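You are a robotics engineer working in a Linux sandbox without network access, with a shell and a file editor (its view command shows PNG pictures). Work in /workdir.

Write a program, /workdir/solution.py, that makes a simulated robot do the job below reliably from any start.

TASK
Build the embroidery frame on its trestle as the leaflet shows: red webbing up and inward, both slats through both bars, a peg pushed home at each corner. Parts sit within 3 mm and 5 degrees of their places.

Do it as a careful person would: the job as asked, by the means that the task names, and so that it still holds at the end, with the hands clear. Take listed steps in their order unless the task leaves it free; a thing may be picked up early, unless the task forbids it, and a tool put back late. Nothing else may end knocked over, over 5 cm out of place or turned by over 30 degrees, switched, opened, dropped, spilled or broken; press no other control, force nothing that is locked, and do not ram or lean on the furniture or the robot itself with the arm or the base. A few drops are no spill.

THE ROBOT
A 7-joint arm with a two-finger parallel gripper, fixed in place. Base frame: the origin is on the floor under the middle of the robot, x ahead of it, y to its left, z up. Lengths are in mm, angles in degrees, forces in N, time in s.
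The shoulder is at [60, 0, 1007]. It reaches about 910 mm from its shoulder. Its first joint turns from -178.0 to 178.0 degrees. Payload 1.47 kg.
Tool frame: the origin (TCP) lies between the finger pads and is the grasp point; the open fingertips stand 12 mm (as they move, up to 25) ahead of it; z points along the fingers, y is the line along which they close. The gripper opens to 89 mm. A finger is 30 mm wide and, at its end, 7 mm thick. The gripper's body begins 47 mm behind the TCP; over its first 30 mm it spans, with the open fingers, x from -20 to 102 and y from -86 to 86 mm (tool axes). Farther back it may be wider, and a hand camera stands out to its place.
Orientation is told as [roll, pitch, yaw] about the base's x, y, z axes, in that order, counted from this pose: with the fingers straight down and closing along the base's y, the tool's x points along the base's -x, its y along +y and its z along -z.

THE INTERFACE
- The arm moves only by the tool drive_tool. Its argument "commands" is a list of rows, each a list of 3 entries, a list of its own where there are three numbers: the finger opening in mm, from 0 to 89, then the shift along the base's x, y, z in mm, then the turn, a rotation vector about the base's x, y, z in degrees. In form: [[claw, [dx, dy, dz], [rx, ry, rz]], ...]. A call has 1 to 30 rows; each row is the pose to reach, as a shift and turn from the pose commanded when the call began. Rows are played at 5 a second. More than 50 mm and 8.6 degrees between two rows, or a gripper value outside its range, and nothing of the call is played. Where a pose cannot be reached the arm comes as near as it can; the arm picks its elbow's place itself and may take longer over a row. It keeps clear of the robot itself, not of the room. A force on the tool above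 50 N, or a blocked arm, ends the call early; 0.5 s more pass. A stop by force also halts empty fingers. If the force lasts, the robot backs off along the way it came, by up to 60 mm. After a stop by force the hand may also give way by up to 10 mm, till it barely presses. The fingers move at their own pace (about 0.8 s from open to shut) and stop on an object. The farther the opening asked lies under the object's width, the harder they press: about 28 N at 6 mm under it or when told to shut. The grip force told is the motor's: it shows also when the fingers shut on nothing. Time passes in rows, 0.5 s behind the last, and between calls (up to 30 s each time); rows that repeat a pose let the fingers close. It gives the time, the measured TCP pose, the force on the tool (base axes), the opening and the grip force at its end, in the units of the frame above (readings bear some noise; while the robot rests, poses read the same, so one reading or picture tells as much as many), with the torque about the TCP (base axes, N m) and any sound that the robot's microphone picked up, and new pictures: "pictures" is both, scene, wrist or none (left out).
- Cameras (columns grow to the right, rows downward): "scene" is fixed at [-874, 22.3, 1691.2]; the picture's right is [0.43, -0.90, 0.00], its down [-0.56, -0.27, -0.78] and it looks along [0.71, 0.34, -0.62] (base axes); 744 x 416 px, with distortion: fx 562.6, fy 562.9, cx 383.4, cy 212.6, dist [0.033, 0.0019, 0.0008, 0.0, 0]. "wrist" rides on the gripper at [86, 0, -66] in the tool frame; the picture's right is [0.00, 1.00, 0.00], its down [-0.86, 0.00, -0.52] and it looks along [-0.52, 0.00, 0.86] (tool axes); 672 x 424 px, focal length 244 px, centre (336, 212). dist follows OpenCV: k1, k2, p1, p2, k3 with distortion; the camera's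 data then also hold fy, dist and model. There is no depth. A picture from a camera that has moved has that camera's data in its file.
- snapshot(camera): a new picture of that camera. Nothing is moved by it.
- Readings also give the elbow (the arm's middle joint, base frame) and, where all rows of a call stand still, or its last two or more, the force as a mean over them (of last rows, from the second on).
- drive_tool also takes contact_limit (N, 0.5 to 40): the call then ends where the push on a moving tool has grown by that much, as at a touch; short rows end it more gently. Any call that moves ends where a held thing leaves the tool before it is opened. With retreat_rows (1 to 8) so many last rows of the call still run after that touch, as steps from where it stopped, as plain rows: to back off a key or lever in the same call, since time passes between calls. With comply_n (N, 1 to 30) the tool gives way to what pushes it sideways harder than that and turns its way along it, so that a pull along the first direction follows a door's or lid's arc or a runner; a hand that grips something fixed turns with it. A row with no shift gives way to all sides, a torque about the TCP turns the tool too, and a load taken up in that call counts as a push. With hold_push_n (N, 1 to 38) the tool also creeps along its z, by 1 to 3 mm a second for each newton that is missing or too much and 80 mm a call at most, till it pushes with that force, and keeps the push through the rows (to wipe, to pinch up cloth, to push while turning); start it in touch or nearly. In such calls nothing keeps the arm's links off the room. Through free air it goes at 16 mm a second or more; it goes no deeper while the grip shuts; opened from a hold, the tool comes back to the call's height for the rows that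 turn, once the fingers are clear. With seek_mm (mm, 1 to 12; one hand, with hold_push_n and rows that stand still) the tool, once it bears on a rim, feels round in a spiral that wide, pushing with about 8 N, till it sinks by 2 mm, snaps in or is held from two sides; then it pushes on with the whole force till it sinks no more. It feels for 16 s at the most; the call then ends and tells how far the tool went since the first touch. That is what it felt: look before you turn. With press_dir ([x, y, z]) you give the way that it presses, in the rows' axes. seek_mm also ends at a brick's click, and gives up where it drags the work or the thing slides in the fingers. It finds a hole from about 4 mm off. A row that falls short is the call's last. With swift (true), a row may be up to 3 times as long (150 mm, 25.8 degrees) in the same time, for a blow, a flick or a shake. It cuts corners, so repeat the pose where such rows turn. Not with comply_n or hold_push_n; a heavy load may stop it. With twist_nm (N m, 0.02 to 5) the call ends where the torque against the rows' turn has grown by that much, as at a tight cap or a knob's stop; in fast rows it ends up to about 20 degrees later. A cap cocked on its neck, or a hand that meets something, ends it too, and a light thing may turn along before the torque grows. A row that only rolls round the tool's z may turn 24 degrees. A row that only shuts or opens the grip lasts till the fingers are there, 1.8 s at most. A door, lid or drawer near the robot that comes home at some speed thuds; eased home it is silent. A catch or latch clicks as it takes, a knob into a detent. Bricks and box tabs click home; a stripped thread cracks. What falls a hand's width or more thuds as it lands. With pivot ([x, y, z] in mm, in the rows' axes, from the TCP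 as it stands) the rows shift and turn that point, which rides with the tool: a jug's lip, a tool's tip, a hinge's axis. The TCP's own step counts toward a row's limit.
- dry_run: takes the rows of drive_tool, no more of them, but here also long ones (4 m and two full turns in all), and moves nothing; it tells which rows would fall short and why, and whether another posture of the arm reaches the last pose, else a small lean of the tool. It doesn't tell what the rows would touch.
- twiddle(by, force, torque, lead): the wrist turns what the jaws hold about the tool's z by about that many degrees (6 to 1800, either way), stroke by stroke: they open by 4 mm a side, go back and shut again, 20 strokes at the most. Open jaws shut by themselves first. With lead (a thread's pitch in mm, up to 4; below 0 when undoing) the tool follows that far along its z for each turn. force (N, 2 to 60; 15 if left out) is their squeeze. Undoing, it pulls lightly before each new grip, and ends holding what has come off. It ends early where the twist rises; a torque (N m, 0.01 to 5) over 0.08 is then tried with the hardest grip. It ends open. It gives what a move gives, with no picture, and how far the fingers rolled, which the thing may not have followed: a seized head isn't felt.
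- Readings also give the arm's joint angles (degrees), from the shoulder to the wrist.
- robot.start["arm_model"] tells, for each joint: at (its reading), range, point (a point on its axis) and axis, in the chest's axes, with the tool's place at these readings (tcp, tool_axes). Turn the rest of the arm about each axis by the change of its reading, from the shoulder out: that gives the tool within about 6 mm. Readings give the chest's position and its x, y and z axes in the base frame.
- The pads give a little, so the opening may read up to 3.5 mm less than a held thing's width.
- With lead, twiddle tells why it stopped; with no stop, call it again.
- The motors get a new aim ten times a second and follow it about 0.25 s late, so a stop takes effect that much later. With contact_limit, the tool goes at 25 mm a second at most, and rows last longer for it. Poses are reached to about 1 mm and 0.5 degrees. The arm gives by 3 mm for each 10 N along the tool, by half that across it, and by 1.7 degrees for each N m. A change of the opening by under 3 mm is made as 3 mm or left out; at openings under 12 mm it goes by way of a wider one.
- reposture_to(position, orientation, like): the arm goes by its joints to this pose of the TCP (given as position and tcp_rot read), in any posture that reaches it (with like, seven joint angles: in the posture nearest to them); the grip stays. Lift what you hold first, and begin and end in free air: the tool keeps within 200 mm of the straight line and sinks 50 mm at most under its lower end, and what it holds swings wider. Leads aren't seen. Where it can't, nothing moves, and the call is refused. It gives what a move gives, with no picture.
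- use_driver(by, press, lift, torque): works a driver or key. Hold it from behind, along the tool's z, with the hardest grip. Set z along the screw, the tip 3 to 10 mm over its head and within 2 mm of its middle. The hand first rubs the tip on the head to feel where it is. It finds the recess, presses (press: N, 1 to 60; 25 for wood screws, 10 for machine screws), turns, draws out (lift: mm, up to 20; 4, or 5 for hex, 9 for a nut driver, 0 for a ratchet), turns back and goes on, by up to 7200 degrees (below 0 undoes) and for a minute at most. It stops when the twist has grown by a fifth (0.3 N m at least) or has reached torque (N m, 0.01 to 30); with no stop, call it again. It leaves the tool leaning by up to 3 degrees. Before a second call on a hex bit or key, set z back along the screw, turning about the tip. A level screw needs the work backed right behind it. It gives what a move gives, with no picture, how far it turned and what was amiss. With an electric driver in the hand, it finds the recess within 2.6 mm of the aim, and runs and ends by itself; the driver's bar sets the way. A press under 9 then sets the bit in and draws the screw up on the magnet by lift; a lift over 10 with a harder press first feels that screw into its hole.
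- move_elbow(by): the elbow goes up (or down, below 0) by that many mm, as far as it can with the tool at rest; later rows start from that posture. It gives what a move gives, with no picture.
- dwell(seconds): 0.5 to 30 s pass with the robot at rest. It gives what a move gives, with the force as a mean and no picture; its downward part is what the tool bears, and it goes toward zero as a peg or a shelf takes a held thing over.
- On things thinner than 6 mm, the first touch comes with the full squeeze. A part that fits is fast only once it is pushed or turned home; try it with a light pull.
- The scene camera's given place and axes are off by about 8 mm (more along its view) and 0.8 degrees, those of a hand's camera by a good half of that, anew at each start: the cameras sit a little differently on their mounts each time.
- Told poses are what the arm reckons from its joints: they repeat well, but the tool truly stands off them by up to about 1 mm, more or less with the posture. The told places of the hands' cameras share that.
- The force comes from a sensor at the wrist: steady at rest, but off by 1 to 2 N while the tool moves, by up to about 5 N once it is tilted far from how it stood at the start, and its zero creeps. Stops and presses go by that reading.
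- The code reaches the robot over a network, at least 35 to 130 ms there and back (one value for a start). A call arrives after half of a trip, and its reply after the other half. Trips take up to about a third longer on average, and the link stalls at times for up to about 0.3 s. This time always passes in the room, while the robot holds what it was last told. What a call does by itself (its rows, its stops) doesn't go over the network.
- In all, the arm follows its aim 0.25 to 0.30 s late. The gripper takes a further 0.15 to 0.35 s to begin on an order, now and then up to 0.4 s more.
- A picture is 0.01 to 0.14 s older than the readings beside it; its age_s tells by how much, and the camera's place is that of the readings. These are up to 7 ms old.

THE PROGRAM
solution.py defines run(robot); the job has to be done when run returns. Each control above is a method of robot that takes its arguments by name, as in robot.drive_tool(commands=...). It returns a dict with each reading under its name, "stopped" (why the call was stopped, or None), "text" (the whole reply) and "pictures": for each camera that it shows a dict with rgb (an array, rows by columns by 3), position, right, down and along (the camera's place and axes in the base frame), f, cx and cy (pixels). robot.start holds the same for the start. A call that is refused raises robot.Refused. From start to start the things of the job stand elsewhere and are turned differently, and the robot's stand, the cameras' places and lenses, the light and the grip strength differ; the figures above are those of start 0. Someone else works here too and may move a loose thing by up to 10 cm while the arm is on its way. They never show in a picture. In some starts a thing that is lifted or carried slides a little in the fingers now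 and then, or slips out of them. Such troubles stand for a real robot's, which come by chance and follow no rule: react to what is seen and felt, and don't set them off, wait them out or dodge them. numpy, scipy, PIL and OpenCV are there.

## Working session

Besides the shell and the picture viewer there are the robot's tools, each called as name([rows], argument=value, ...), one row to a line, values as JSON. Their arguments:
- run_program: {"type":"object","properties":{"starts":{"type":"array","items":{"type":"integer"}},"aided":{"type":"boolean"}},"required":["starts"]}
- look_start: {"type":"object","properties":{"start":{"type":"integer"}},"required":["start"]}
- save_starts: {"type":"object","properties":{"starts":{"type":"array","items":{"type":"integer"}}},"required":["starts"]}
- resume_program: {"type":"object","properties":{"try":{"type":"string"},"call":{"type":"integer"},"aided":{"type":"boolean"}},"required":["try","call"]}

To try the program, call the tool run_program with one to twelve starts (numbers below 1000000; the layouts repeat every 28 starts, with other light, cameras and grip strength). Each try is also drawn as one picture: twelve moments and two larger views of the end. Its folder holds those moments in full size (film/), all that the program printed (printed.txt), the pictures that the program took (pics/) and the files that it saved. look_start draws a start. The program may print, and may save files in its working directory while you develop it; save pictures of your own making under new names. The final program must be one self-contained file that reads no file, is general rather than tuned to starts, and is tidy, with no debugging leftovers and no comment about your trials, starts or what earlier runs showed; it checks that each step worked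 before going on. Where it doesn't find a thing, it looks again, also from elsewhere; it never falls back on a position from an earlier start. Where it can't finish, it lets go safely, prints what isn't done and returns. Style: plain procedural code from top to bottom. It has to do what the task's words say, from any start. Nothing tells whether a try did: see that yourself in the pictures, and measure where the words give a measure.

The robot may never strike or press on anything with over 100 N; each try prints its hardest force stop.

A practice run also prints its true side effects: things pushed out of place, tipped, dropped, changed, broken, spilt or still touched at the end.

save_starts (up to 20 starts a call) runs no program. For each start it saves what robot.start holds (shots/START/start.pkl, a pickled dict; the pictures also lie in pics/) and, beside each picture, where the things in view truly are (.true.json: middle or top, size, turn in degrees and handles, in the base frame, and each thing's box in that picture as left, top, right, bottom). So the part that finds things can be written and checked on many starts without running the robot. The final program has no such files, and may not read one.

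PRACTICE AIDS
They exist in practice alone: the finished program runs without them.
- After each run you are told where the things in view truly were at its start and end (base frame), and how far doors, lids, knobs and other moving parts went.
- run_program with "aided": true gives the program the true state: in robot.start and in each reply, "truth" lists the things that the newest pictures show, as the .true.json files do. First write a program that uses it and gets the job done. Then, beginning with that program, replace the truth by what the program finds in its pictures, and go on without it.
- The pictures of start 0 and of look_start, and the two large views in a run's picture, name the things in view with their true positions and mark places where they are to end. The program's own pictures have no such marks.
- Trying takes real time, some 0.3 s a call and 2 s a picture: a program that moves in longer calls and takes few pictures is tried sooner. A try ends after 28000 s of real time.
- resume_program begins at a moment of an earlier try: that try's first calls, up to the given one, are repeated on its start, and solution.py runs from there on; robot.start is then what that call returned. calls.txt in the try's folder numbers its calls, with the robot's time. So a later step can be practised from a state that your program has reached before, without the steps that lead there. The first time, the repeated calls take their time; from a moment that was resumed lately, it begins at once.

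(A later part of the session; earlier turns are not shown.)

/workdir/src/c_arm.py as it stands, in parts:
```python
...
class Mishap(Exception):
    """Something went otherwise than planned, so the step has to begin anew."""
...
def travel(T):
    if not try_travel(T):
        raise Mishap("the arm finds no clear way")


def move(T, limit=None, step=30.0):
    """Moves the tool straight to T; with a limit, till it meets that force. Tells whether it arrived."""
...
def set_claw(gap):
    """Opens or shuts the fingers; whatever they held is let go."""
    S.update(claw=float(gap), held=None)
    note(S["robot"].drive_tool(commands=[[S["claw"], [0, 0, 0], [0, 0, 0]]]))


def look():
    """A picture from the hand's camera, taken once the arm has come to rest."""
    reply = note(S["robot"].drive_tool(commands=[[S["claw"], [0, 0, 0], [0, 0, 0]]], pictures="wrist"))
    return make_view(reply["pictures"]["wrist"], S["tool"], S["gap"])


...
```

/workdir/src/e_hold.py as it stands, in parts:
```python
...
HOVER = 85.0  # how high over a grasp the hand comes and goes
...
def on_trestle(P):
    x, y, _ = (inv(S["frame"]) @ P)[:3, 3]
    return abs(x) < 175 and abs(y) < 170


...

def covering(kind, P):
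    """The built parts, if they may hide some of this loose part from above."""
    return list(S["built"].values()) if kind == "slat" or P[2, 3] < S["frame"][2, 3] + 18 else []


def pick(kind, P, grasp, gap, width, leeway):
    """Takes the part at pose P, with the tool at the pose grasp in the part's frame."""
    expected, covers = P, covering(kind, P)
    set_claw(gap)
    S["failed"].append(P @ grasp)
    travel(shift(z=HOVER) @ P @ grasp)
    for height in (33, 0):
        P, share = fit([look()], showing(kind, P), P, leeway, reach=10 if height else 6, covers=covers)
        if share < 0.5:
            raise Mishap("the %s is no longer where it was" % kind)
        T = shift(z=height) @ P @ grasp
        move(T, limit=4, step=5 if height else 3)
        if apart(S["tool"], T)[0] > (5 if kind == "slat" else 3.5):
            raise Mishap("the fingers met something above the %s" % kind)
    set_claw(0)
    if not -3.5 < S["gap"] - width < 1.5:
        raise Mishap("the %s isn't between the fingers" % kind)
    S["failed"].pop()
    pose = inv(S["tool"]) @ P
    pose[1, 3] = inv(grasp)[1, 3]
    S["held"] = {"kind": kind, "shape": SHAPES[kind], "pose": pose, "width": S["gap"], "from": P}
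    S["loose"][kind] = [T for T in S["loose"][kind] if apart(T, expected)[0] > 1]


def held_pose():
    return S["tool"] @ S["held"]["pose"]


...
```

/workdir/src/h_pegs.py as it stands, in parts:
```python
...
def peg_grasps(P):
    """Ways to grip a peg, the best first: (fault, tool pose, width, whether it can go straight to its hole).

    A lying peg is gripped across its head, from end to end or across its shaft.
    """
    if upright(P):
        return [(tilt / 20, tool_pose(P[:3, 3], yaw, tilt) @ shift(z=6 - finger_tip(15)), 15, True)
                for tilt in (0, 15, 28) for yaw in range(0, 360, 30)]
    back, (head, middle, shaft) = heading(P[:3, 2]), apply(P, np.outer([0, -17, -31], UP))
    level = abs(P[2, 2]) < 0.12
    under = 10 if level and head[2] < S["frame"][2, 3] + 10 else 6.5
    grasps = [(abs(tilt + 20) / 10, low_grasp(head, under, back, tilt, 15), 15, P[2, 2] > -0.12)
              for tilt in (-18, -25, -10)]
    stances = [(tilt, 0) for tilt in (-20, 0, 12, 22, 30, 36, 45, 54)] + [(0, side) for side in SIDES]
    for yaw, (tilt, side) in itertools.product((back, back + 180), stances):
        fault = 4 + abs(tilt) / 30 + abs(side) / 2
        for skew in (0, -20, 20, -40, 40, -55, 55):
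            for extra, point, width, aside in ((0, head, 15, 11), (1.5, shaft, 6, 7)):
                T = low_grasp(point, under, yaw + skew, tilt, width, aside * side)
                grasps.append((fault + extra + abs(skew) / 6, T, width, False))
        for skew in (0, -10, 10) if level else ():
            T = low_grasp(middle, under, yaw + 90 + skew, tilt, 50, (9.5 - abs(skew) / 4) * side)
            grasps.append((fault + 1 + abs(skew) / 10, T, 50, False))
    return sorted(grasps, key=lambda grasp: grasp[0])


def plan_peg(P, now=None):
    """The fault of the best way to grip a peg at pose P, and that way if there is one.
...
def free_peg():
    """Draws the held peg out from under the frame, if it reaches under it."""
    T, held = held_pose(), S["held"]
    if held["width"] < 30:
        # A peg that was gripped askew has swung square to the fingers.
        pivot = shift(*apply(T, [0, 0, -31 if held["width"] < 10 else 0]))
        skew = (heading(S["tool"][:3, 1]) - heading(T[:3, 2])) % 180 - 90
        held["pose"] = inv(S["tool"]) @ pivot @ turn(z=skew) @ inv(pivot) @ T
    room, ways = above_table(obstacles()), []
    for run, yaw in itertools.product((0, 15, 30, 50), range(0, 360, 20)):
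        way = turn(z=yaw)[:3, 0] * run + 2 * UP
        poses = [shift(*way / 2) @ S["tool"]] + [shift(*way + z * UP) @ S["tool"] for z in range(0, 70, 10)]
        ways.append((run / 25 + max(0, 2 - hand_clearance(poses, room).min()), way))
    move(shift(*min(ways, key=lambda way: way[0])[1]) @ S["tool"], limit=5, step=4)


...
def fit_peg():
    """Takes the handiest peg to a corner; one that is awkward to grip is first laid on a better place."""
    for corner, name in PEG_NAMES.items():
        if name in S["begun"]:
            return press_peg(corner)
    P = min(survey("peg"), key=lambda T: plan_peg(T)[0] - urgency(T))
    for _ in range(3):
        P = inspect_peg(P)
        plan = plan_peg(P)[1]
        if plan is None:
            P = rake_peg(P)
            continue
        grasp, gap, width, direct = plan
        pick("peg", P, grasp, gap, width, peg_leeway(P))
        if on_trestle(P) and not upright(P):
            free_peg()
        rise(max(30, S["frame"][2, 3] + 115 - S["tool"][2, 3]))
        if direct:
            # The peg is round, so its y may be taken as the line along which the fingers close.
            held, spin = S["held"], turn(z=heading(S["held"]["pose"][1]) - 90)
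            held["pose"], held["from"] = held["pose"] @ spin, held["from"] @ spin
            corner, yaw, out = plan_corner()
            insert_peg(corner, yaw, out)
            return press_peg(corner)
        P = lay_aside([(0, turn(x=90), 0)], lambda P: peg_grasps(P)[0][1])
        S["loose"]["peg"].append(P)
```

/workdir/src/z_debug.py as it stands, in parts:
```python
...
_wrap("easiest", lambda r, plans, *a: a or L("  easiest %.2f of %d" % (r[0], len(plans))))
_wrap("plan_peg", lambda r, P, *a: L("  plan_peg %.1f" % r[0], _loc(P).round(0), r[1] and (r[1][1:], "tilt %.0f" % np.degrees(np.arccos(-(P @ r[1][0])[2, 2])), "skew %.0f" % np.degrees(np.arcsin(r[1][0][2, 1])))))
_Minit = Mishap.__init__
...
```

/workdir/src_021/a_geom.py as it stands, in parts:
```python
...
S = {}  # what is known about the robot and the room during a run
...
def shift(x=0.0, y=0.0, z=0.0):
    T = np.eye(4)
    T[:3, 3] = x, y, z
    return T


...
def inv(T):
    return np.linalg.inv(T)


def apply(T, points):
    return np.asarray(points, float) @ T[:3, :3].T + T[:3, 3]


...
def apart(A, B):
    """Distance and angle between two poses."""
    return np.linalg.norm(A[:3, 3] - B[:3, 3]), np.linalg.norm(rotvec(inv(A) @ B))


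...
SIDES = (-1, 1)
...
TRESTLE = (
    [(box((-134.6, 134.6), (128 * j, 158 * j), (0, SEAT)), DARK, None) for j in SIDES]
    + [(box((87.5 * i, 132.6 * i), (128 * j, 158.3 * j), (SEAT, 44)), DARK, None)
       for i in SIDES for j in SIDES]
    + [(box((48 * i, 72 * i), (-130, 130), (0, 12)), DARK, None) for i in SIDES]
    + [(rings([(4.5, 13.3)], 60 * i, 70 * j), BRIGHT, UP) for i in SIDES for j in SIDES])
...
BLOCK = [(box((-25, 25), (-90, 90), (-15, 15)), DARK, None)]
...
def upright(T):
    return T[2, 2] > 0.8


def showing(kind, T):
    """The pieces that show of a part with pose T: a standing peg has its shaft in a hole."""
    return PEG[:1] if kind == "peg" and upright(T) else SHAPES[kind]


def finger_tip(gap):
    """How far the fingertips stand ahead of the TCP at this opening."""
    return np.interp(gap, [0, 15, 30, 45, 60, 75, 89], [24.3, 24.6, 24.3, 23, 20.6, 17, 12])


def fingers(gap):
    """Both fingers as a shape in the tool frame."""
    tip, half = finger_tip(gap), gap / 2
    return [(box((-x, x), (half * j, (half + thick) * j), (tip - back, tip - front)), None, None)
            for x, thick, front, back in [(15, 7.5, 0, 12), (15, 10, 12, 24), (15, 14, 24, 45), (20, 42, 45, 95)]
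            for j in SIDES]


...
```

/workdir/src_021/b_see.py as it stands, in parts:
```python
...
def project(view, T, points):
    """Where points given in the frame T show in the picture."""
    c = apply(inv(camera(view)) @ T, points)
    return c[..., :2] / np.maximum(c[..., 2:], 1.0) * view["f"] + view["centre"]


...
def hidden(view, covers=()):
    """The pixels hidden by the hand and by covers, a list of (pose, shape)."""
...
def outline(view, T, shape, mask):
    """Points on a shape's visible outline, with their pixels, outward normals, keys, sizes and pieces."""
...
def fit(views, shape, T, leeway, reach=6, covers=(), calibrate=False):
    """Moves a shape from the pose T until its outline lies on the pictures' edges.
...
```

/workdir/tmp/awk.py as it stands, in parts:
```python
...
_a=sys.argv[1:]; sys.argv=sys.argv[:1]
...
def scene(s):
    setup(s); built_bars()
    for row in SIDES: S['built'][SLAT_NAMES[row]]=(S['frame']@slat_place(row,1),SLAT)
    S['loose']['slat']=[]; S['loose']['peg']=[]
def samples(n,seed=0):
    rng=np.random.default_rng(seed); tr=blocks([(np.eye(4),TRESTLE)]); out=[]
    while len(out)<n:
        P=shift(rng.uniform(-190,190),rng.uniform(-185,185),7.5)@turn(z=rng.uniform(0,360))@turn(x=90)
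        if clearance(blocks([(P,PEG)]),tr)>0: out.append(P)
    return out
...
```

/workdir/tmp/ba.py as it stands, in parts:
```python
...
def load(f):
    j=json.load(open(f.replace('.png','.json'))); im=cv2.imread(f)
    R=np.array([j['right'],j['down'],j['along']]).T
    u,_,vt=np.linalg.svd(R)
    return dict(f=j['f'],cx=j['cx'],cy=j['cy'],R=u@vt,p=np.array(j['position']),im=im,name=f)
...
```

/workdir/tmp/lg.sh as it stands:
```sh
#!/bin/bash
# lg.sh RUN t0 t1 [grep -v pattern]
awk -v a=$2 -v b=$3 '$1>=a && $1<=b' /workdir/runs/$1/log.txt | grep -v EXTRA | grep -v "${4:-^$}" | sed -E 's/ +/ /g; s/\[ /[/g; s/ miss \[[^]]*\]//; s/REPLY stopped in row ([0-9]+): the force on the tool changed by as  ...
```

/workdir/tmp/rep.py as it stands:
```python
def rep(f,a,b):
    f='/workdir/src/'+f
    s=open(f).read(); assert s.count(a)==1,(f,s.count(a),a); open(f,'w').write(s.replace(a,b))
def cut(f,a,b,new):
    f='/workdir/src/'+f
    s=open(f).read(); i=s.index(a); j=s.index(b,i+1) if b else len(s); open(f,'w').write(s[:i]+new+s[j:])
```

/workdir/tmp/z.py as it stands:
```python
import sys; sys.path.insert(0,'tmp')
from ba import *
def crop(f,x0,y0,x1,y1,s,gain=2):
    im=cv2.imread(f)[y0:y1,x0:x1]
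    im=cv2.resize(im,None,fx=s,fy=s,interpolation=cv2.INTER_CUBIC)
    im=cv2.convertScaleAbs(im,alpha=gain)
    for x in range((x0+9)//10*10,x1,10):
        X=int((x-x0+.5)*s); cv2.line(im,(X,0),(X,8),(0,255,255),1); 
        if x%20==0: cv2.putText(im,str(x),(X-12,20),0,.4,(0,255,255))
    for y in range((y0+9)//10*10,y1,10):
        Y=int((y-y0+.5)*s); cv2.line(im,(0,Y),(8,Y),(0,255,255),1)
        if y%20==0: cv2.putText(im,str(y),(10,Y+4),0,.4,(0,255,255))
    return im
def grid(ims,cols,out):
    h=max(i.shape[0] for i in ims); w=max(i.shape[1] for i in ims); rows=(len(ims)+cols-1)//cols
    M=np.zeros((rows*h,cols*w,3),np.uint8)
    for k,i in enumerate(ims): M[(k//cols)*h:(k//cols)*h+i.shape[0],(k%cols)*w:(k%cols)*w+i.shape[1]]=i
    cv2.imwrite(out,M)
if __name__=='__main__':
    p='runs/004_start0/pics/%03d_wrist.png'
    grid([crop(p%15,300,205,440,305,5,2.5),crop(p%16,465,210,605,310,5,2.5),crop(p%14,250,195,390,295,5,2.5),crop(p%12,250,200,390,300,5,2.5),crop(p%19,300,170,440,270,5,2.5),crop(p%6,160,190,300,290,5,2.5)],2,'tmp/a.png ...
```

```bash
cd /workdir; F="see_peg|fit trestle|out_of|fit bar|fit slat|reposture|easiest|find_parts|look|CHECK|fit block|claw 89"; W=150 tmp/lg.sh 023_start28 405 420 "$F" | head -12; echo ...; W=150 tmp/lg.sh 023_start28 655 775 "$F" | head -70
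```

```text
 407 move True limit 4 [419.36 -106.27 28.08] [0.74 -0.17 -0.31] F [0.6 0.1 0.5] [57 37 -1 99 -20 52 -55]
 408 claw 0 14.8 F [0.3 0.2 0.6]
 408 PICKED peg 1
 409 move True [419.04 -106.59 114.38] [-0.4 -0.3 -0.7] F [0.3 0. -0.4] [56 29 0 96 -18 63 -58]
 409 easiest 1.39 of 77
 411 reposture [265.26 36.67 169.67] [54 36 10 79 20 73 -90] like off 3.0
 411 PROVOKED DROP ['peg', 1, 2] [252.89 41.49 153.68 -22.05 -43.86 -26.82]
 414 MISHAP the peg has slipped out of the fingers
 415 claw 10.0 9.9 F [0.1 -0.7 0.3]
 416 move True [277.85 33.33 197.07] [-0.16 -0.4 0.45] F [-0.2 -0.7 0.4] [53 36 10 75 20 78 -89]
 417 move True [277.85 33.43 196.67] [0. 0.1 -0.4] F [-0.1 -0.6 0.2] [53 36 10 75 20 78 -89]
 419 claw 89 88.7 F [-0.2 -0.7 0.2]
...
 655 claw 89 88.7 F [0.4 -1.3 0.6]
 655 easiest 1.60 of 90
 659 reposture [298.35 -61.5 95.76] [75 18 -3 121 -47 41 108] like off 1.0
 660 look 97 tool [298.35 -61.6 95.86 -47.85 0.32 173.06] gap 88.7
 660 fit block [97] share 0.92 [380.44 -1.05 14.51 -0.03 0.05 -0.09] moved [0.49 -0.9 -0.07 0.01 0.01 -0.04]
 660 find_pegs () [[339, -64, 8, 89, -17, -17]]
 660 fit peg [97] share 0.98 [338.74 -63.57 7.54 88.72 -16.57 -16.61] moved [0.02 -0.01 0.02 -0.09 0.07 -0. ]
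 660 plan_peg 15.3 [339. -64. 8. 89. -17. -17.] ((37, 15, False), 'tilt 0', 'skew -55')
 663 claw 37 37.1 F [0.9 -0.3 0.4]
 668 reposture [327.43 -66.17 109.36] [57 21 4 110 -2 49 -132] like off 3.0
 669 look 98 tool [327.43 -66.07 109.46 0.11 -0. 13.66] gap 37.1
 669 fit peg [98] share 1.00 [338.59 -63.19 7.53 88.82 -16.68 -16.68] moved [-0.28 -0.01 -0.31 0.11 -0.11 -0. ]
 672 move True limit 4 [328.05 -65.86 58.56] [0.17 -0.02 0.62] F [0.4 -0.9 0.6] [58 26 2 111 -1 42 -133]
 673 look 99 tool [328.15 -65.86 58.76 0.11 -0. 13.66] gap 37.1
 673 fit peg [99] share 1.00 [338.91 -63.68 7.51 88.77 -16.62 -16.65] moved [0.47 -0.02 0.34 -0.06 0.05 0. ]
 676 move True limit 4 [328.55 -66.76 24.26] [0.34 -0.44 -0.66] F [0.3 -0.7 0.6] [58 30 2 112 -2 38 -133]
 678 claw 0 18.8 F [0.4 -1.1 2. ]
 678 MISHAP the peg isn't between the fingers
 679 TOUCH row 3
 679 move False limit 3 [328.75 -66.96 25.06] [-0.21 -0.2 25. ] F [0.1 -1. 1.1] [58 30 2 112 -2 38 -133]
 680 claw 28.8 28.4 F [0.4 -0.9 0.5]
 682 move True [327.72 -66.38 149.96] [-1. 0.6 -0.1] F [0.3 -1. 0.3] [56 18 5 107 -2 55 -133]
 684 claw 89 88.7 F [0.2 -0.9 0.5]
 684 easiest 1.01 of 88
 688 reposture [-19.25 -53.76 178.08] [103 -4 1 137 -44 31 80] like off 5.0
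 689 look 100 tool [-19.35 -53.66 178.28 32.31 18.5 -116.64] gap 88.7
 689 see_peg (1, -1) -1.0
 689 see_peg (-1, 1) -0.6
 689 see_peg (1, 1) 0.1
 689 fit trestle [100] share 0.98 [0.77 -0.16 -0.3 -0. -0. -0.04] moved [0.77 -0.16 -0.3 -0. -0. -0.04]
 689 fit bar [100] share 0.73 [-109.55 0.24 47.78 0.06 0.05 0.01] moved [-0.32 0.32 0.08 0.06 0.06 0.05]
 689 out_of_place left bar 0.46189333504602104
 689 fit trestle [100] share 0.98 [0.77 -0.16 -0.3 -0. -0. -0.04] moved [0.77 -0.16 -0.3 -0. -0. -0.04]
 689 fit bar [100] share 0.95 [110.47 0.19 47.88 -0.96 -0.03 179.99] moved [0.3 -0.43 0.18 -0.02 0.61 0.04]
 689 out_of_place right bar 0.548877506415014
 689 fit trestle [100] share 0.98 [0.77 -0.16 -0.3 -0. -0. -0.04] moved [0.77 -0.16 -0.3 -0. -0. -0.04]
 689 fit slat [100] share 0.90 [0.04 -100.01 47.77 -0.03 -0.04 -0.01] moved [-0.66 0.15 0.07 -0.02 -0.04 0.03]
 689 out_of_place near slat 0.6732961660164278
 689 fit trestle [100] share 0.98 [0.77 -0.16 -0.3 -0. -0. -0.04] moved [0.77 -0.16 -0.3 -0. -0. -0.04]
 689 fit slat [100] share 0.92 [0.97 100.81 47.31 0.02 0.02 -0.03] moved [0.12 0.96 -0.39 0.02 0.02 0.01]
 689 out_of_place far slat 0.9958020973534545
 689 CHECK doubted []
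 690 claw 89 88.7 F [0.7 -0.9 0.8]
 690 easiest 0.04 of 90
 694 reposture [330.02 -99.3 278.26] [57 -9 -4 128 28 39 -56] like off 3.0
 695 look 101 tool [330.02 -99.4 278.76 24.24 24.36 -87.6 ] gap 88.7
 695 find_parts ('block',) [[380, 0, 15, 0, 0, 0]]
 695 find_pegs () [[341, -64, 8, 89, -13, -13]]
 695 plan_peg 15.5 [341. -64. 8. 89. -13. -13.] ((27, 15, False), 'tilt 0', 'skew 55')
 696 claw 89 88.7 F [0.2 -1. 1. ]
 696 easiest 1.60 of 90
 701 reposture [302.14 -63.11 95.56] [73 18 -2 121 -48 41 109] like off 0.0
 701 look 102 tool [302.24 -63.21 95.76 -48.02 0.12 172.49] gap 88.7
 701 fit block [102] share 0.91 [380.48 -1.03 14.66 -0.02 0.03 -0.06] moved [0.36 -0.58 -0.05 0. 0. 0.01]
 701 find_pegs () [[341, -65, 8, 89, -13, -13]]
 701 fit peg [102] share 1.00 [341.36 -64.58 7.56 89.46 -12.79 -12.75] moved [0.01 -0.01 -0.01 0.05 0. -0. ]
 701 easiest 1.60 of 90
 702 reposture [233.46 -56.25 105.44] [77 14 2 125 -48 42 110] like off 4.0
 703 look 103 tool [234.16 -55.35 105.24 46.48 2.85 -167.56] gap 88.7
 703 fit peg [102, 103] share 1.00 [341.25 -64.57 7.45 89.33 -12.85 -12.83] moved [-0.11 -0.1 0.02 -0.13 -0.1 0. ]
 703 triangulated [341.36 -64.58 7.56 89.46 -12.79 -12.75] [341.25 -64.57 7.45 89.33 -12.85 -12.83]
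 703 plan_peg 15.5 [341. -65. 7. 89. -13. -13.] ((27, 15, False), 'tilt 0', 'skew 55')
 706 claw 27 26.7 F [0.9 -0.4 0.7]
 708 reposture [331.13 -67.88 110.07] [59 21 1 110 0 49 41] like off 2.0
 709 look 104 tool [330.93 -67.58 110.47 0.26 0.34 -161.33] gap 26.7
 709 fit peg [104] share 0.47 [340.29 -63.99 7.45 89.99 -5.28 -5.24] moved [-1.08 -0. -0.3 0.11 9.66 -0.01]
 709 MISHAP the peg is no longer where it was
 710 claw 36.7 36.8 F [0.3 -0.8 0.6]
 711 move True [330.72 -68.48 148.96] [-0.1 -0.9 -1.1] F [0.4 -0.8 -0.1] [59 18 1 107 0 55 41]
 713 claw 89 88.7 F [0.4 -0.9 0.5]
```

```bash
cd /workdir; F="see_peg|fit trestle|out_of|fit bar|fit slat|reposture|easiest|find_parts|look|CHECK|fit block|claw 89"; sed -i 's/"$4"/"${4:-zzz}"/' tmp/lg.sh; cat tmp/lg.sh; grep -E "PROVOKED|MISHAP|plan_peg|claw 0 [1-9]|fit peg .* share 0\.[0-4]|DRAGGED" runs/023_start29/log.txt | awk '$1>255' | cut -c1-150 | head -70; python3 tmp/show.py 023_start28 1.2 98 104
```

```text
#!/bin/bash
# lg.sh RUN t0 t1 [grep -v pattern]
awk -v a=$2 -v b=$3 '$1>=a && $1<=b' /workdir/runs/$1/log.txt | grep -v EXTRA | grep -v "${4:-^$}" | sed -E 's/ +/ /g; s/\[ /[/g; s/ miss \[[^]]*\]//; s/REPLY stopped in row ([0-9]+): the force on the tool changed by as much as was asked.*/TOUCH row \1/; s/limit None //' | cut -c1-${W:-150}
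  257 PROVOKED DROP ['peg', 1, 1, [-150, 20, 80, 90, 0, -28]] [463.43 -17.06  93.28  71.12 -66.83 -66.52]
  263 MISHAP the peg has slipped out of the fingers
  275   plan_peg 0.2 [492. -83.   7.  90.  -9.  -9.] ((27, 15, np.True_), 'tilt 18', 'skew -0')
  275   plan_peg 3.9 [452. -74.   7.  35. 106. 106.] ((27, 15, np.True_), 'tilt 10', 'skew -0')
  275   plan_peg 5.4 [292. 252.   7.  86. -31. -31.] ((27, 15, False), 'tilt 36', 'skew -0')
  279   plan_peg 0.2 [492. -84.   7.  90.  -9.  -9.] ((27, 15, np.True_), 'tilt 18', 'skew -0')
  292   claw 0 14.8 F [-0.1  0.1  1.7]
  335   plan_peg 3.9 [452. -73.   7.  35. 106. 106.] ((27, 15, np.True_), 'tilt 10', 'skew 0')
  335   plan_peg 6.0 [293. 252.   7.  84. -38. -38.] ((27, 15, False), 'tilt 45', 'skew 0')
  340   plan_peg 4.0 [452. -73.   7.  35. 107. 106.] ((27, 15, np.True_), 'tilt 10', 'skew 0')
  353   claw 0 14.8 F [ 0.6 -0.1  0.7]
  391   plan_peg 6.4 [291. 252.   7.  82.  43.  43.] ((62, 50, False), 'tilt 36', 'skew 90')
  395   plan_peg 8.0 [292. 251.   7.  88.  25.  25.] ((62, 50, False), 'tilt 45', 'skew 80')
  408   claw 0 50.2 F [0.2 0.5 1.7]
  410 PROVOKED DROP ['peg', 4, 1, [150, -30, 80, 90, 0, 130]] [292.7  251.05  95.71  87.5   24.95  24.91]
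  418 MISHAP the peg has slipped out of the fingers
  429   plan_peg 4.0 [254.   2.   7.  80. -48. -48.] ((27, 15, False), 'tilt 0', 'skew -0')
  435   plan_peg 3.3 [254.   2.   7.  80. -48. -48.] ((27, 15, np.True_), 'tilt 10', 'skew 0')
  451   claw 0 14.8 F [-0.2  0.6 -0.1]
  494   plan_peg 15.5 [-145.   27.    8.   88.  -21.  -21.] ((27, 15, False), 'tilt 0', 'skew -55')
  500   plan_peg 15.5 [-145.   27.    8.   88.  -21.  -21.] ((27, 15, False), 'tilt 0', 'skew -55')
  514   claw 0 19.4 F [ 0.   0.4 -0.2]
  514 MISHAP the peg isn't between the fingers
  530   plan_peg 18.5 [-144.   26.    8.   88.  -21.  -21.] ((27, 15, False), 'tilt 0', 'skew -55')
  536   plan_peg 18.5 [-144.   25.    8.   88.  -20.  -20.] ((27, 15, False), 'tilt 0', 'skew -55')
  551   claw 0 19.4 F [0.  0.1 2.4]
  551 MISHAP the peg isn't between the fingers
  569   plan_peg 21.5 [-144.   25.    8.   88.  -22.  -22.] ((27, 15, False), 'tilt 0', 'skew -55')
  576   plan_peg 20.0 [-144.   25.    8.   88.  -22.  -22.] ((27, 15, False), 'tilt 0', 'skew 55')
  582   fit peg [93] share 0.00 [-143.52   24.61    7.55   88.18  -21.74  -21.71] moved [ 0.  0.  0. -0.  0.  0.]
  582 MISHAP the peg is no longer where it was
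  600   plan_peg 21.5 [-144.   25.    8.   88.  -22.  -22.] ((27, 15, False), 'tilt nan', 'skew -55')
  607   plan_peg 21.5 [-143.   25.    8.   88.  -22.  -22.] ((27, 15, False), 'tilt 0', 'skew -55')
  620   claw 0 19.4 F [-0.1  1.6  2. ]
  620 MISHAP the peg isn't between the fingers
  637   plan_peg 18.3 [-143.   24.    8.   88.  -24.  -24.] ((37, 15, False), 'tilt 0', 'skew 55')
  644   plan_peg 18.3 [-143.   24.    7.   88.  -24.  -24.] ((37, 15, False), 'tilt 0', 'skew 55')
  650   fit peg [106] share 0.00 [-142.8    23.5     7.49   87.97  -23.65  -23.56] moved [ 0. -0.  0.  0.  0. -0.]
  650 MISHAP the peg is no longer where it was
  668   plan_peg 21.3 [-143.   24.    8.   88.  -24.  -24.] ((37, 15, False), 'tilt nan', 'skew 55')
  675   plan_peg 21.3 [-143.   23.    8.   88.  -24.  -24.] ((37, 15, False), 'tilt 0', 'skew 55')
  682   fit peg [112] share 0.00 [-142.74   23.43    7.51   87.64  -23.65  -23.7 ] moved [ 0.  0.  0. -0. -0.  0.]
  682 MISHAP the peg is no longer where it was
  699   plan_peg 24.3 [-143.   24.    8.   88.  -24.  -24.] ((37, 15, False), 'tilt 0', 'skew 55')
  706   plan_peg 24.3 [-143.   23.    8.   88.  -24.  -24.] ((37, 15, False), 'tilt 0', 'skew 55')
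  712   fit peg [118] share 0.00 [-142.7    23.41    7.55   87.81  -23.75  -23.71] moved [ 0. -0.  0. -0. -0.  0.]
  712 MISHAP the peg is no longer where it was
  729   plan_peg 24.3 [-143.   24.    8.   88.  -24.  -24.] ((37, 15, False), 'tilt 0', 'skew -55')
  736   plan_peg 24.3 [-143.   23.    7.   88.  -24.  -24.] ((37, 15, False), 'tilt 0', 'skew -55')
  750   claw 0 19.4 F [-0.6  1.5  0.7]
  750 MISHAP the peg isn't between the fingers
  766   plan_peg 27.3 [-143.   23.    8.   88.  -24.  -24.] ((37, 15, False), 'tilt 0', 'skew 55')
  773   plan_peg 27.3 [-142.   23.    8.   88.  -24.  -24.] ((37, 15, False), 'tilt nan', 'skew 55')
  779   fit peg [131] share 0.00 [-142.43   22.53    7.59   88.05  -23.97  -23.81] moved [ 0.  0.  0. -0.  0.  0.]
  779 MISHAP the peg is no longer where it was
  798   plan_peg 27.3 [-143.   23.    8.   88.  -24.  -24.] ((37, 15, False), 'tilt 0', 'skew -55')
  805   plan_peg 27.3 [-142.   22.    8.   88.  -24.  -24.] ((37, 15, False), 'tilt 0', 'skew -55')
  819   claw 0 19.4 F [0.  1.7 1.3]
  819 MISHAP the peg isn't between the fingers
  835   plan_peg 28.0 [-142.   21.    8.   87.  -26.  -26.] None
  842   plan_peg 28.0 [-142.   21.    7.   87.  -26.  -26.] None
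  842   plan_peg 9.5 [-164.  -13.    7.   87.  -26.  -26.] ((27, 15, False), 'tilt 30', 'skew 20')
  842   plan_peg 6.6 [-180.  -38.    7.   87.  -26.  -26.] ((62, 50, False), 'tilt 0', 'skew -80')
  842   plan_peg 5.3 [-196.  -63.    7.   87.  -26.  -26.] ((62, 50, False), 'tilt 0', 'skew -90')
  842   plan_peg 3.8 [-213.  -88.    8.   87.  -26.  -26.] ((27, 15, np.True_), 'tilt 10', 'skew -0')
  842   plan_peg 28.0 [-120.   55.    7.   87.  -26.  -26.] None
  842   plan_peg 28.0 [-104.   80.    7.   87.  -26.  -26.] None
  842 MISHAP a peg is out of reach
  862   plan_peg 28.0 [-142.   22.    8.   87.  -26.  -26.] None
  869   plan_peg 28.0 [-142.   21.    8.   87.  -26.  -26.] None
```

View /workdir/tmp/a.png

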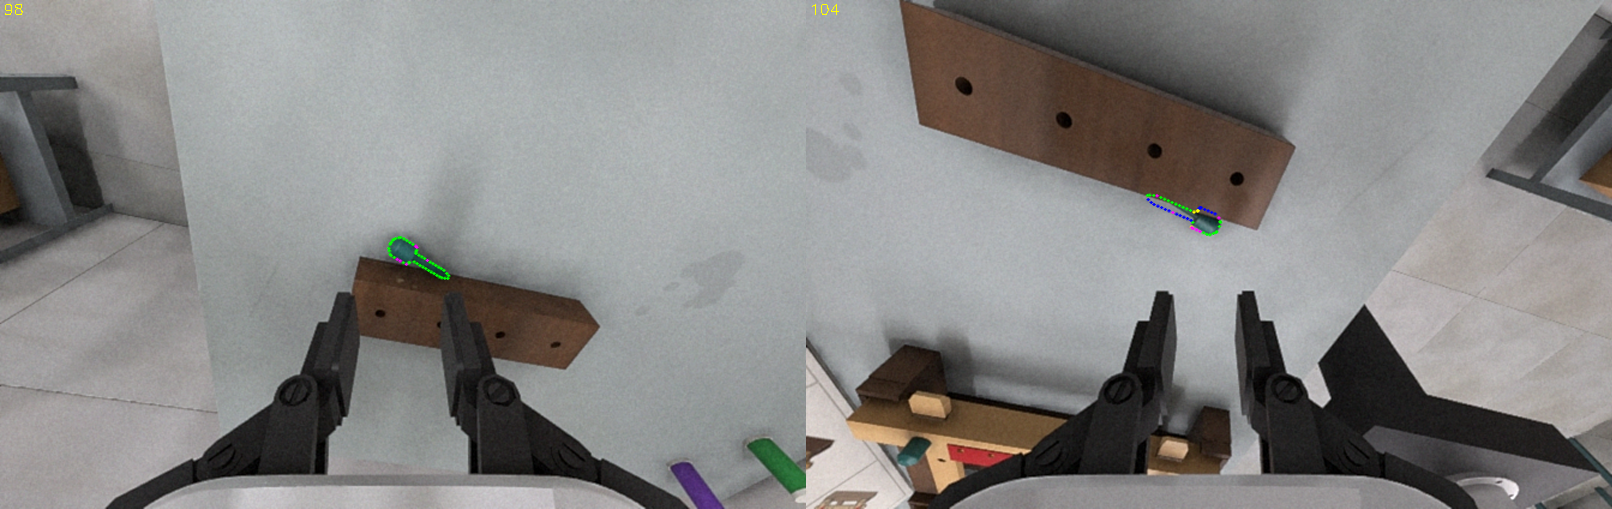

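```bash
cd /workdir; cat > /tmp/e.py <<'EOF'
exec(open('/workdir/tmp/rep.py').read())
cut('e_hold.py','''def covering(kind, P):''','''    S["failed"].pop()''','''def covering(kind, P):
    """The things that may hide some of this loose part from above, as (pose, shape)."""
    if kind == "slat" or P[2, 3] < S["frame"][2, 3] + 18:
        return list(S["built"].values()) + [(T, BLOCK) for T in S["loose"]["block"]]
    return []


def pick(kind, P, grasp, gap, width, leeway):
    """Takes the part at pose P, with the tool at the pose grasp in the part's frame."""
    expected, shape, covers = P, showing(kind, P), covering(kind, P)
    set_claw(gap)
    S["failed"].append(P @ grasp)
    travel(shift(z=HOVER) @ P @ grasp)
    for height in (33, 0):
        view = look()
        if len(outline(view, P, shape, hidden(view, covers))[0]) > 16:
            P, share = fit([view], shape, P, leeway, reach=10 if height else 6, covers=covers)
            if share < 0.5:
                raise Mishap("the %s is no longer where it was" % kind)
        T = shift(z=height) @ P @ grasp
        move(T, limit=4, step=5 if height else 3)
        if apart(S["tool"], T)[0] > (5 if kind == "slat" else 3.5):
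            raise Mishap("the fingers met something above the %s" % kind)
    set_claw(0)
    if not -3.5 < S["gap"] - width < (7 if kind == "peg" else 1.5):
        raise Mishap("the %s isn't between the fingers" % kind)
''')
rep('h_pegs.py','''    """Draws the held peg out from under the frame, if it reaches under it."""
    T, held = held_pose(), S["held"]
    if held["width"] < 30:
        # A peg that was gripped askew has swung square to the fingers.''','''    """Draws the held peg out sideways, if something is in the way of lifting it."""
    T, held = held_pose(), S["held"]
    if held["width"] < 16.5:
        # In so narrow a grip, a peg that was taken askew has swung square to the fingers.''')
rep('h_pegs.py','''        if on_trestle(P) and not upright(P):
            free_peg()
''','''        if not upright(P):
            free_peg()
''')
rep('h_pegs.py','''        if direct:
''','''        if direct and S["gap"] < 16.5:
''')
rep('z_debug.py','np.arccos(-(P @ r[1][0])[2, 2])','np.arccos(min(1, -(P @ r[1][0])[2, 2]))')
rep('z_debug.py','np.arcsin(r[1][0][2, 1])','np.arcsin(np.clip(r[1][0][2, 1], -1, 1))')
EOF
python3 /tmp/e.py; ./mk.sh; grep -n "look 9[56]" runs/023_start28/log.txt | cut -c1-60; tmp/rs.sh 023_start28 96
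```

```text
1719 solution.py
875:  647 look 95 tool [ 109.74 -101.36  146.61    0.1    -0
881:  653 look 96 tool [328.92 -98.8  277.86  24.27  24.19 -
(0.0, '376 653.4 s drive_tool')
```

resume_program(try="023_start28", call=376, aided=true)

```text
start 28: the program ran to its end; ended at 998 s after 175 calls; force stops 0; side effects: none; picture: runs/024_start28/film.png
truly, at the start (base frame, mm): frame bar middle [187.0, 530.0, 755.0], turned 4.0 degrees; frame slat middle [-263.0, 532.0, 755.0], turned 67.0 degrees; frame bar middle [290.0, 628.0, 755.0], turned -1.0 degrees; frame slat middle [-204.0, 506.0, 755.0], turned 67.0 degrees; corner peg middle [430.0, 416.0, 747.0], turned -147.0 degrees; corner peg middle [347.0, 453.0, 747.0], turned 6.0 degrees; corner peg middle [392.0, 664.0, 747.0], turned -79.0 degrees; corner peg middle [334.0, 502.0, 747.0], turned 138.0 degrees; slat rest middle [-233.0, 519.0, 746.0], turned -23.0 degrees
truly, at the end (base frame, mm): frame bar middle [-105.0, 537.0, 789.0], turned 0.0 degrees; frame slat middle [0.0, 636.0, 787.0], turned 0.0 degrees; frame bar middle [105.0, 536.0, 789.0], turned 180.0 degrees; frame slat middle [0.0, 437.0, 787.0], turned 0.0 degrees; corner peg middle [143.0, 559.0, 748.0], turned -164.0 degrees; corner peg middle [109.0, 436.0, 793.0], turned -44.0 degrees; corner peg middle [-109.0, 637.0, 793.0], turned -90.0 degrees; corner peg middle [347.0, 514.0, 747.0], turned 165.0 degrees; slat rest middle [-233.0, 519.0, 746.0], turned -23.0 degrees; leaflet middle [5.0, 856.0, 873.0], turned 7.0 degrees; corner peg block middle [380.0, 536.0, 755.0], turned 0.0 degrees
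Trying again: the peg has slipped out of the fingers
Trying again: the far right peg isn't in its hole
Trying again: a peg is out of reach
Trying again: a peg is out of reach
Trying again: a peg is out of reach
Trying again: a peg is out of reach
Trying again: a peg is out of reach
Trying again: a peg is out of reach
Trying again: a peg is out of reach
Trying again: a peg is out of reach
Trying again: a peg is out of reach
Trying again: a peg is out of reach
Trying again: a peg is out of reach
Not seen in place: near left peg, far right peg.
calls 175 looks 52 cpu 80 ['671', '696', '718', '745', '771', '798', '824', '851', '878', '906', '934', '964', '992']
```

```bash
cd /workdir; F="see_peg|fit trestle|out_of|fit bar|fit slat|reposture|easiest|find_parts|fit block|claw 89"; W=150 tmp/lg.sh 024_start28 0 720 "$F" | head -70; cat tmp/drops.json | head -2
```

```text
 641 claw 89 88.7 F [0.4 -1.2 0.8]
 641 easiest 0.04 of 90
 642 reposture [330.22 -99.5 278.16] [57 -9 -4 128 28 39 -56] like off 3.0
 643 look 1 tool [330.22 -99.5 278.16 24.27 24.32 -87.43] gap 88.7
 643 find_parts ('block',) [[380, 0, 14, 0, 0, 0]]
 643 find_pegs () [[147, 7, 8, 89, 12, 12], [322, -48, 8, 86, -33, -33]]
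 643 plan_peg 28.0 [147. 7. 8. 89. 12. 12.] None
 643 plan_peg 1.3 [322. -48. 8. 86. -33. -33.] ((27, 15, np.True_), 'tilt 10', 'skew 0')
 645 claw 89 88.7 F [0.1 -1.1 0.9]
 645 easiest 1.60 of 90
 649 reposture [282.98 -48.46 95.66] [77 19 -3 120 -46 41 108] like off 1.0
 650 look 2 tool [282.98 -48.56 95.66 47.7 0.56 -171.93] gap 88.7
 650 fit block [2] share 1.00 [380.5 -0.85 14.48 -0.05 0.06 -0.06] moved [0.03 -0.68 0. 0. 0. -0.04]
 650 find_pegs () [[322, -48, 8, 85, -33, -33]]
 650 fit peg [2] share 1.00 [322.23 -48.3 7.54 85.48 -33.36 -33.34] moved [-0.01 -0.01 -0. 0.01 -0.04 0. ]
 650 plan_peg 1.3 [322. -48. 8. 85. -33. -33.] ((27, 15, np.True_), 'tilt 10', 'skew 0')
 652 claw 27 27.3 F [0.9 -0.4 0.4]
 658 reposture [319.57 -51.35 111.97] [37 19 26 118 -18 36 -152] like off 1.0
 658 look 3 tool [319.77 -51.35 112.07 4.37 -9.45 47.26] gap 27.3
 658 fit peg [3] share 1.00 [322.07 -48.45 7.52 85.48 -33.14 -33.14] moved [-0.02 -0.02 0.22 -0.05 0.26 -0. ]
 661 move True limit 4 [319.48 -50.44 60.17] [-0.26 0.56 -0.01] F [0.4 -0.9 0.6] [40 26 23 118 -24 30 -147]
 662 look 4 tool [319.68 -50.54 60.47 3.86 -9.56 47.32] gap 27.3
 662 fit peg [4] share 0.87 [322.4 -48.77 7.5 85.2 -33.88 -33.93] moved [0.45 -0.02 0.02 -0.08 -0.99 0. ]
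 665 move True limit 4 [320.39 -51.14 27.67] [0.34 0.12 0.5 ] F [0.5 -0.9 0.5] [42 30 20 118 -26 27 -146]
 666 claw 0 14.8 F [0.4 -1. 0.5]
 666 PICKED peg 1
 668 move True limit 5 [320.19 -51.44 29.27] [-0.2 -0.2 -0.1] F [0.5 -1. 0.5] [42 29 20 118 -25 27 -146]
 669 move True [319.97 -51.65 115.07] [-0.2 -0.2 -0. ] F [0.6 -0.9 0.1] [37 19 27 117 -18 38 -152]
 669 PROVOKED DROP ['peg', 1, 2] [322.04 -49.29 95.2 85.16 -33.63 -33.73]
 671 MISHAP the peg has slipped out of the fingers
 672 claw 10.0 9.9 F [0.5 -0.8 0.5]
 673 move True [320.36 -51.16 149.47] [0. 0.1 -0.6] F [0.4 -1.2 0.4] [36 16 28 115 -14 42 -155]
 675 claw 89 88.7 F [0.5 -1. 0.4]
 675 easiest 1.01 of 88
 680 reposture [-19.35 -53.66 178.58] [98 -4 6 137 -43 31 79] like off 9.0
 681 look 5 tool [-19.35 -53.76 178.48 32.09 18.64 -116.61] gap 88.7
 681 see_peg (1, -1) -0.5
 681 see_peg (-1, 1) -0.6
 681 see_peg (1, 1) inf
 681 fit trestle [5] share 0.98 [0.74 -0.19 -0.36 -0. -0. -0.05] moved [0.74 -0.19 -0.36 -0. -0. -0.05]
 681 fit bar [5] share 0.74 [-109.38 0.36 47.7 0.03 0.09 -0.06] moved [-0.12 0.44 0.06 0.03 0.09 -0.01]
 681 out_of_place left bar 0.45027957776642324
 681 fit trestle [5] share 0.98 [0.74 -0.19 -0.36 -0. -0. -0.05] moved [0.74 -0.19 -0.36 -0. -0. -0.05]
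 681 fit bar [5] share 0.96 [110.53 -0.25 47.72 -0.97 0.03 179.96] moved [0.22 -0.04 0.08 0.02 0.62 0.02]
 681 out_of_place right bar 0.4077474728631536
 681 fit trestle [5] share 0.98 [0.74 -0.19 -0.36 -0. -0. -0.05] moved [0.74 -0.19 -0.36 -0. -0. -0.05]
 681 fit slat [5] share 0.93 [0.06 -99.68 47.73 -0.03 -0.03 -0.13] moved [-0.59 0.51 0.09 -0.03 -0.03 -0.07]
 681 out_of_place near slat 0.7055305923721242
 681 fit trestle [5] share 0.98 [0.74 -0.19 -0.36 -0. -0. -0.05] moved [0.74 -0.19 -0.36 -0. -0. -0.05]
 681 fit slat [5] share 0.92 [0.81 100.44 47.26 0.03 0.03 -0.18] moved [-0.03 0.63 -0.37 0.03 0.03 -0.13]
 681 out_of_place far slat 0.9631719651009352
 681 easiest 1.64 of 82
 686 reposture [-36.21 -79.62 148.68] [99 -2 -5 139 48 34 -94] like off 5.0
 687 look 6 tool [-36.31 -79.62 148.48 7.96 30.1 -29.17] gap 88.7
 687 see_peg (1, 1) inf
 687 easiest 1.58 of 90
 688 reposture [103.5 10.35 147.72] [72 16 4 116 41 47 -102] like off 3.0
 689 look 7 tool [103.51 10.65 148.02 8.15 30.26 -29.02] gap 88.7
 689 see_peg (1, 1) inf
 689 CHECK doubted ['far right peg']
 689 easiest 0.02 of 36
 691 claw 0 0.0 F [-0.2 -1.5 0.9]
 694 reposture [109.81 99.63 172.24] [85 36 1 75 -1 68 -4] like off 1.0
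 695 move True [109.72 100.34 147.14] [-0.27 0.35 -0.16] F [0.3 -0.8 0.3] [85 37 1 78 -1 65 -4]
 696 look 8 tool [109.62 100.34 147.24 -0.06 -0.08 -90.24] gap 0.0
 696 see_peg (1, 1) inf
 696 MISHAP the far right peg isn't in its hole
 697 claw 10.0 9.9 F [0.3 -0.8 0.6]
 698 move True [110.42 100.94 150.34] [0.8 0.6 0.3] F [0.6 -0.9 0.7] [84 37 1 77 -1 66 -4]
 700 claw 89 88.7 F [0.4 -0.9 0.5]
{"28": [["bar",1,2],["slat",1,2],["peg",1,2]],
 "32": [["bar",1,1,[0,0,110,0,0,80]],["slat",1,1,[-60,0,110,0,0,20]]],
```

```bash
cd /workdir; rm -f tmp/resume.txt; cat > /tmp/f.py <<'EOF'
exec(open('/workdir/tmp/dev.py').read())
ims=[]
want=[0,24,62]
for g in want:
    best=None
    for f in sorted(glob.glob('/workdir/runs/023_start29/v*.pkl')):
        v=pickle.load(open(f,'rb'))
        if abs(v['gap']-g)<1.5: best=v;break
    v=best; S['mount']=v['S']['mount']; s=3
    im=cv2.resize(cv2.convertScaleAbs(v['rgb'][...,::-1],alpha=2.2),None,fx=s,fy=s,interpolation=cv2.INTER_CUBIC)
    half,tip=v['gap']/2,finger_tip(v['gap'])
    for x,col in ((15,(0,255,0)),):
      for back in (0,12,24,38,45,52,60,70):
        for th in (0,7.5,14,22,30,42):
            p=project(v,v['tool'],[[x,half+th,tip-back]])[0]; cv2.circle(im,tuple(((p+.5)*s).astype(int)),3,col if back!=45 else (0,0,255),-1)
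    ims.append(im[600:,900:1560])
cv2.imwrite('/workdir/tmp/a.png',np.hstack(ims))
EOF
python3 /tmp/f.py
```

```text
(no output)
```

View /workdir/tmp/a.png

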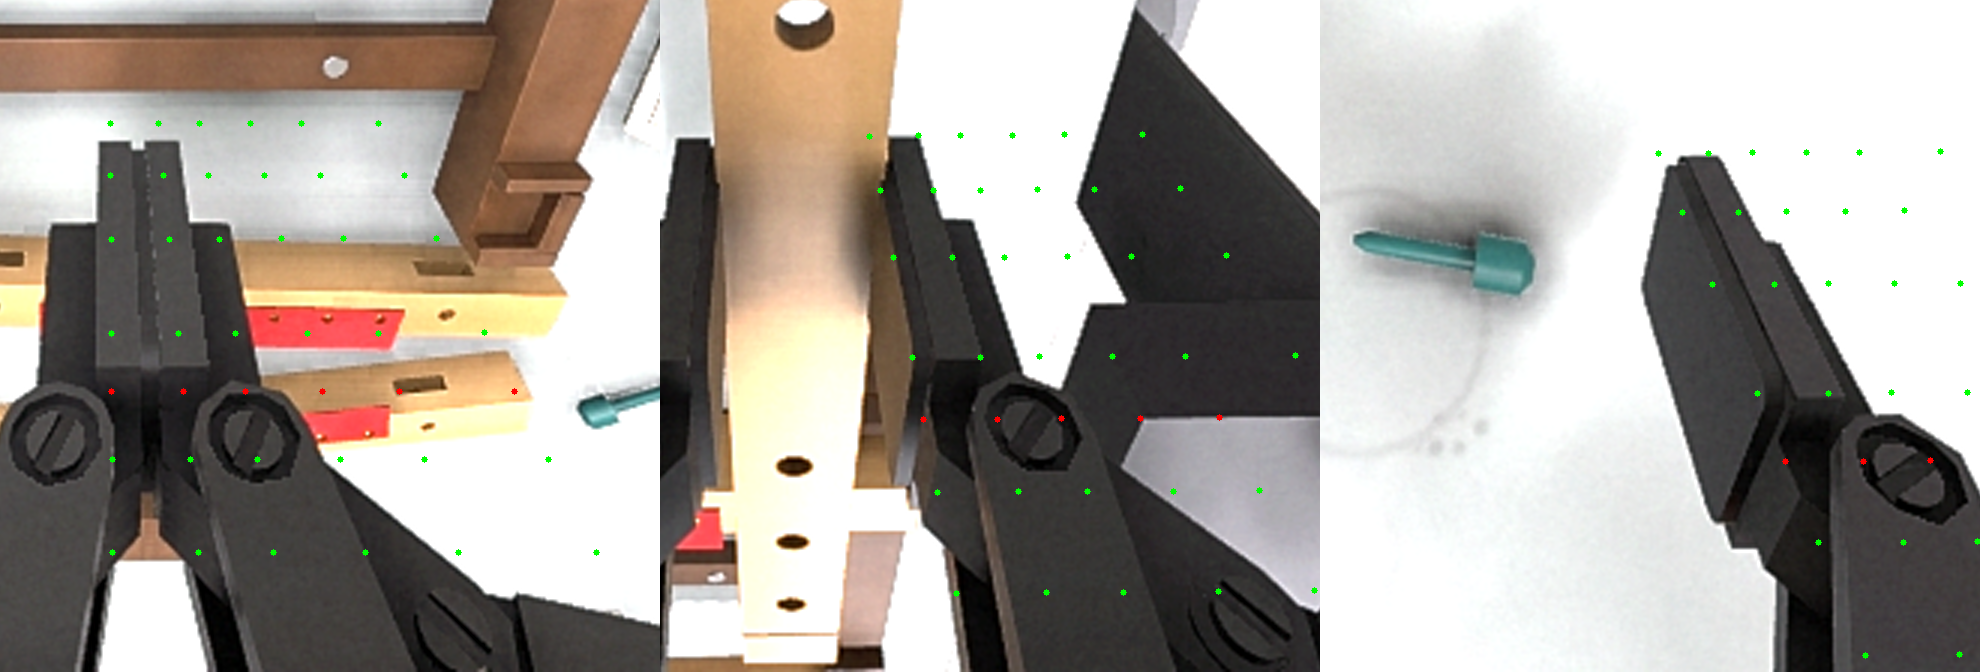

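```bash
cd /workdir; cat >> tmp/awk.py <<'EOF'
if _a[:1]==['open']:
    scene(int(_a[1])); img=np.full((800,800,3),255,np.uint8)
    px=lambda p:(int(400+2*p[0]),int(400-2*p[1]))
    for T,sh in [(np.eye(4),TRESTLE)]+[(inv(S['frame'])@T,sh) for T,sh in S['built'].values()]:
        for c,_,f in sh:
            if f is None:
                q=apply(T,c); cv2.rectangle(img,px(q.min(0)),px(q.max(0)),(150,150,150),1)
    n=[0,0]
    ss=[P for P in samples(900,1) if (128<abs(P[0,3])<160 and abs(P[1,3])<130) or (abs(P[0,3])<48 and 50<abs(P[1,3])<86)][:int(_a[2])]
    for P in ss:
        f,p=plan_peg(S['frame']@P); bad=p is None; n[int(bad)]+=1
        col=(0,0,255) if bad else (0,160,0)
        cv2.line(img,px(P[:3,3]),px(apply(P,[0,0,-42])),col,1); cv2.circle(img,px(P[:3,3]),6,col,-1)
    print(n); cv2.imwrite('tmp/a.png',img)
EOF
time python3 tmp/awk.py open 6 70
cat > /tmp/e.py <<'EOF'
exec(open('/workdir/tmp/rep.py').read())
rep('a_geom.py','''            for x, thick, front, back in [(15, 7.5, 0, 12), (15, 10, 12, 24), (15, 14, 24, 45), (20, 42, 45, 95)]
            for j in SIDES]''','''            for x, thick, front, back in FINGER for j in SIDES]''')
rep('a_geom.py','''def fingers(gap):''','''# A finger's stretches, from its tip back: half its width, its thickness, and where the stretch begins and ends.
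FINGER = [(15, 7.5, 0, 12), (15, 10, 12, 24), (15, 14, 24, 45), (19, 20, 43, 95), (13, 29, 45, 53), (13, 42, 53, 95)]


def fingers(gap):''')
EOF
python3 /tmp/e.py; time python3 tmp/awk.py open 6 70
cat > /tmp/e.py <<'EOF'
exec(open('/workdir/tmp/rep.py').read())
rep('h_pegs.py','''for tilt in (-20, 0, 12, 22, 30, 36, 45, 54)] + [(0, side) for side in SIDES]''','''for tilt in (-20, 0, 12, 22, 30, 36, 45, 54)] + [(0, -1), (0, 1), (8, -0.7)]''')
rep('h_pegs.py','''(0, -20, 20, -40, 40, -55, 55)''','''(0, -15, 15, -30, 30, -45, 45, -58, 58)''')
rep('h_pegs.py','''(0, -10, 10) if level''','''(0, -10, 10, -20, 20) if level''')
rep('h_pegs.py','''(9.5 - abs(skew) / 4) * side''','''(9.5 - abs(skew) / 3.5) * side''')
EOF
python3 /tmp/e.py; time python3 tmp/awk.py open 6 70
```

```text
[43, 27]
[49, 21]
[50, 20]
real	0m36.165s
user	0m35.962s
sys	0m0.070s

real	0m40.474s
user	0m40.332s
sys	0m0.057s

real	0m55.523s
user	0m55.409s
sys	0m0.052s
```

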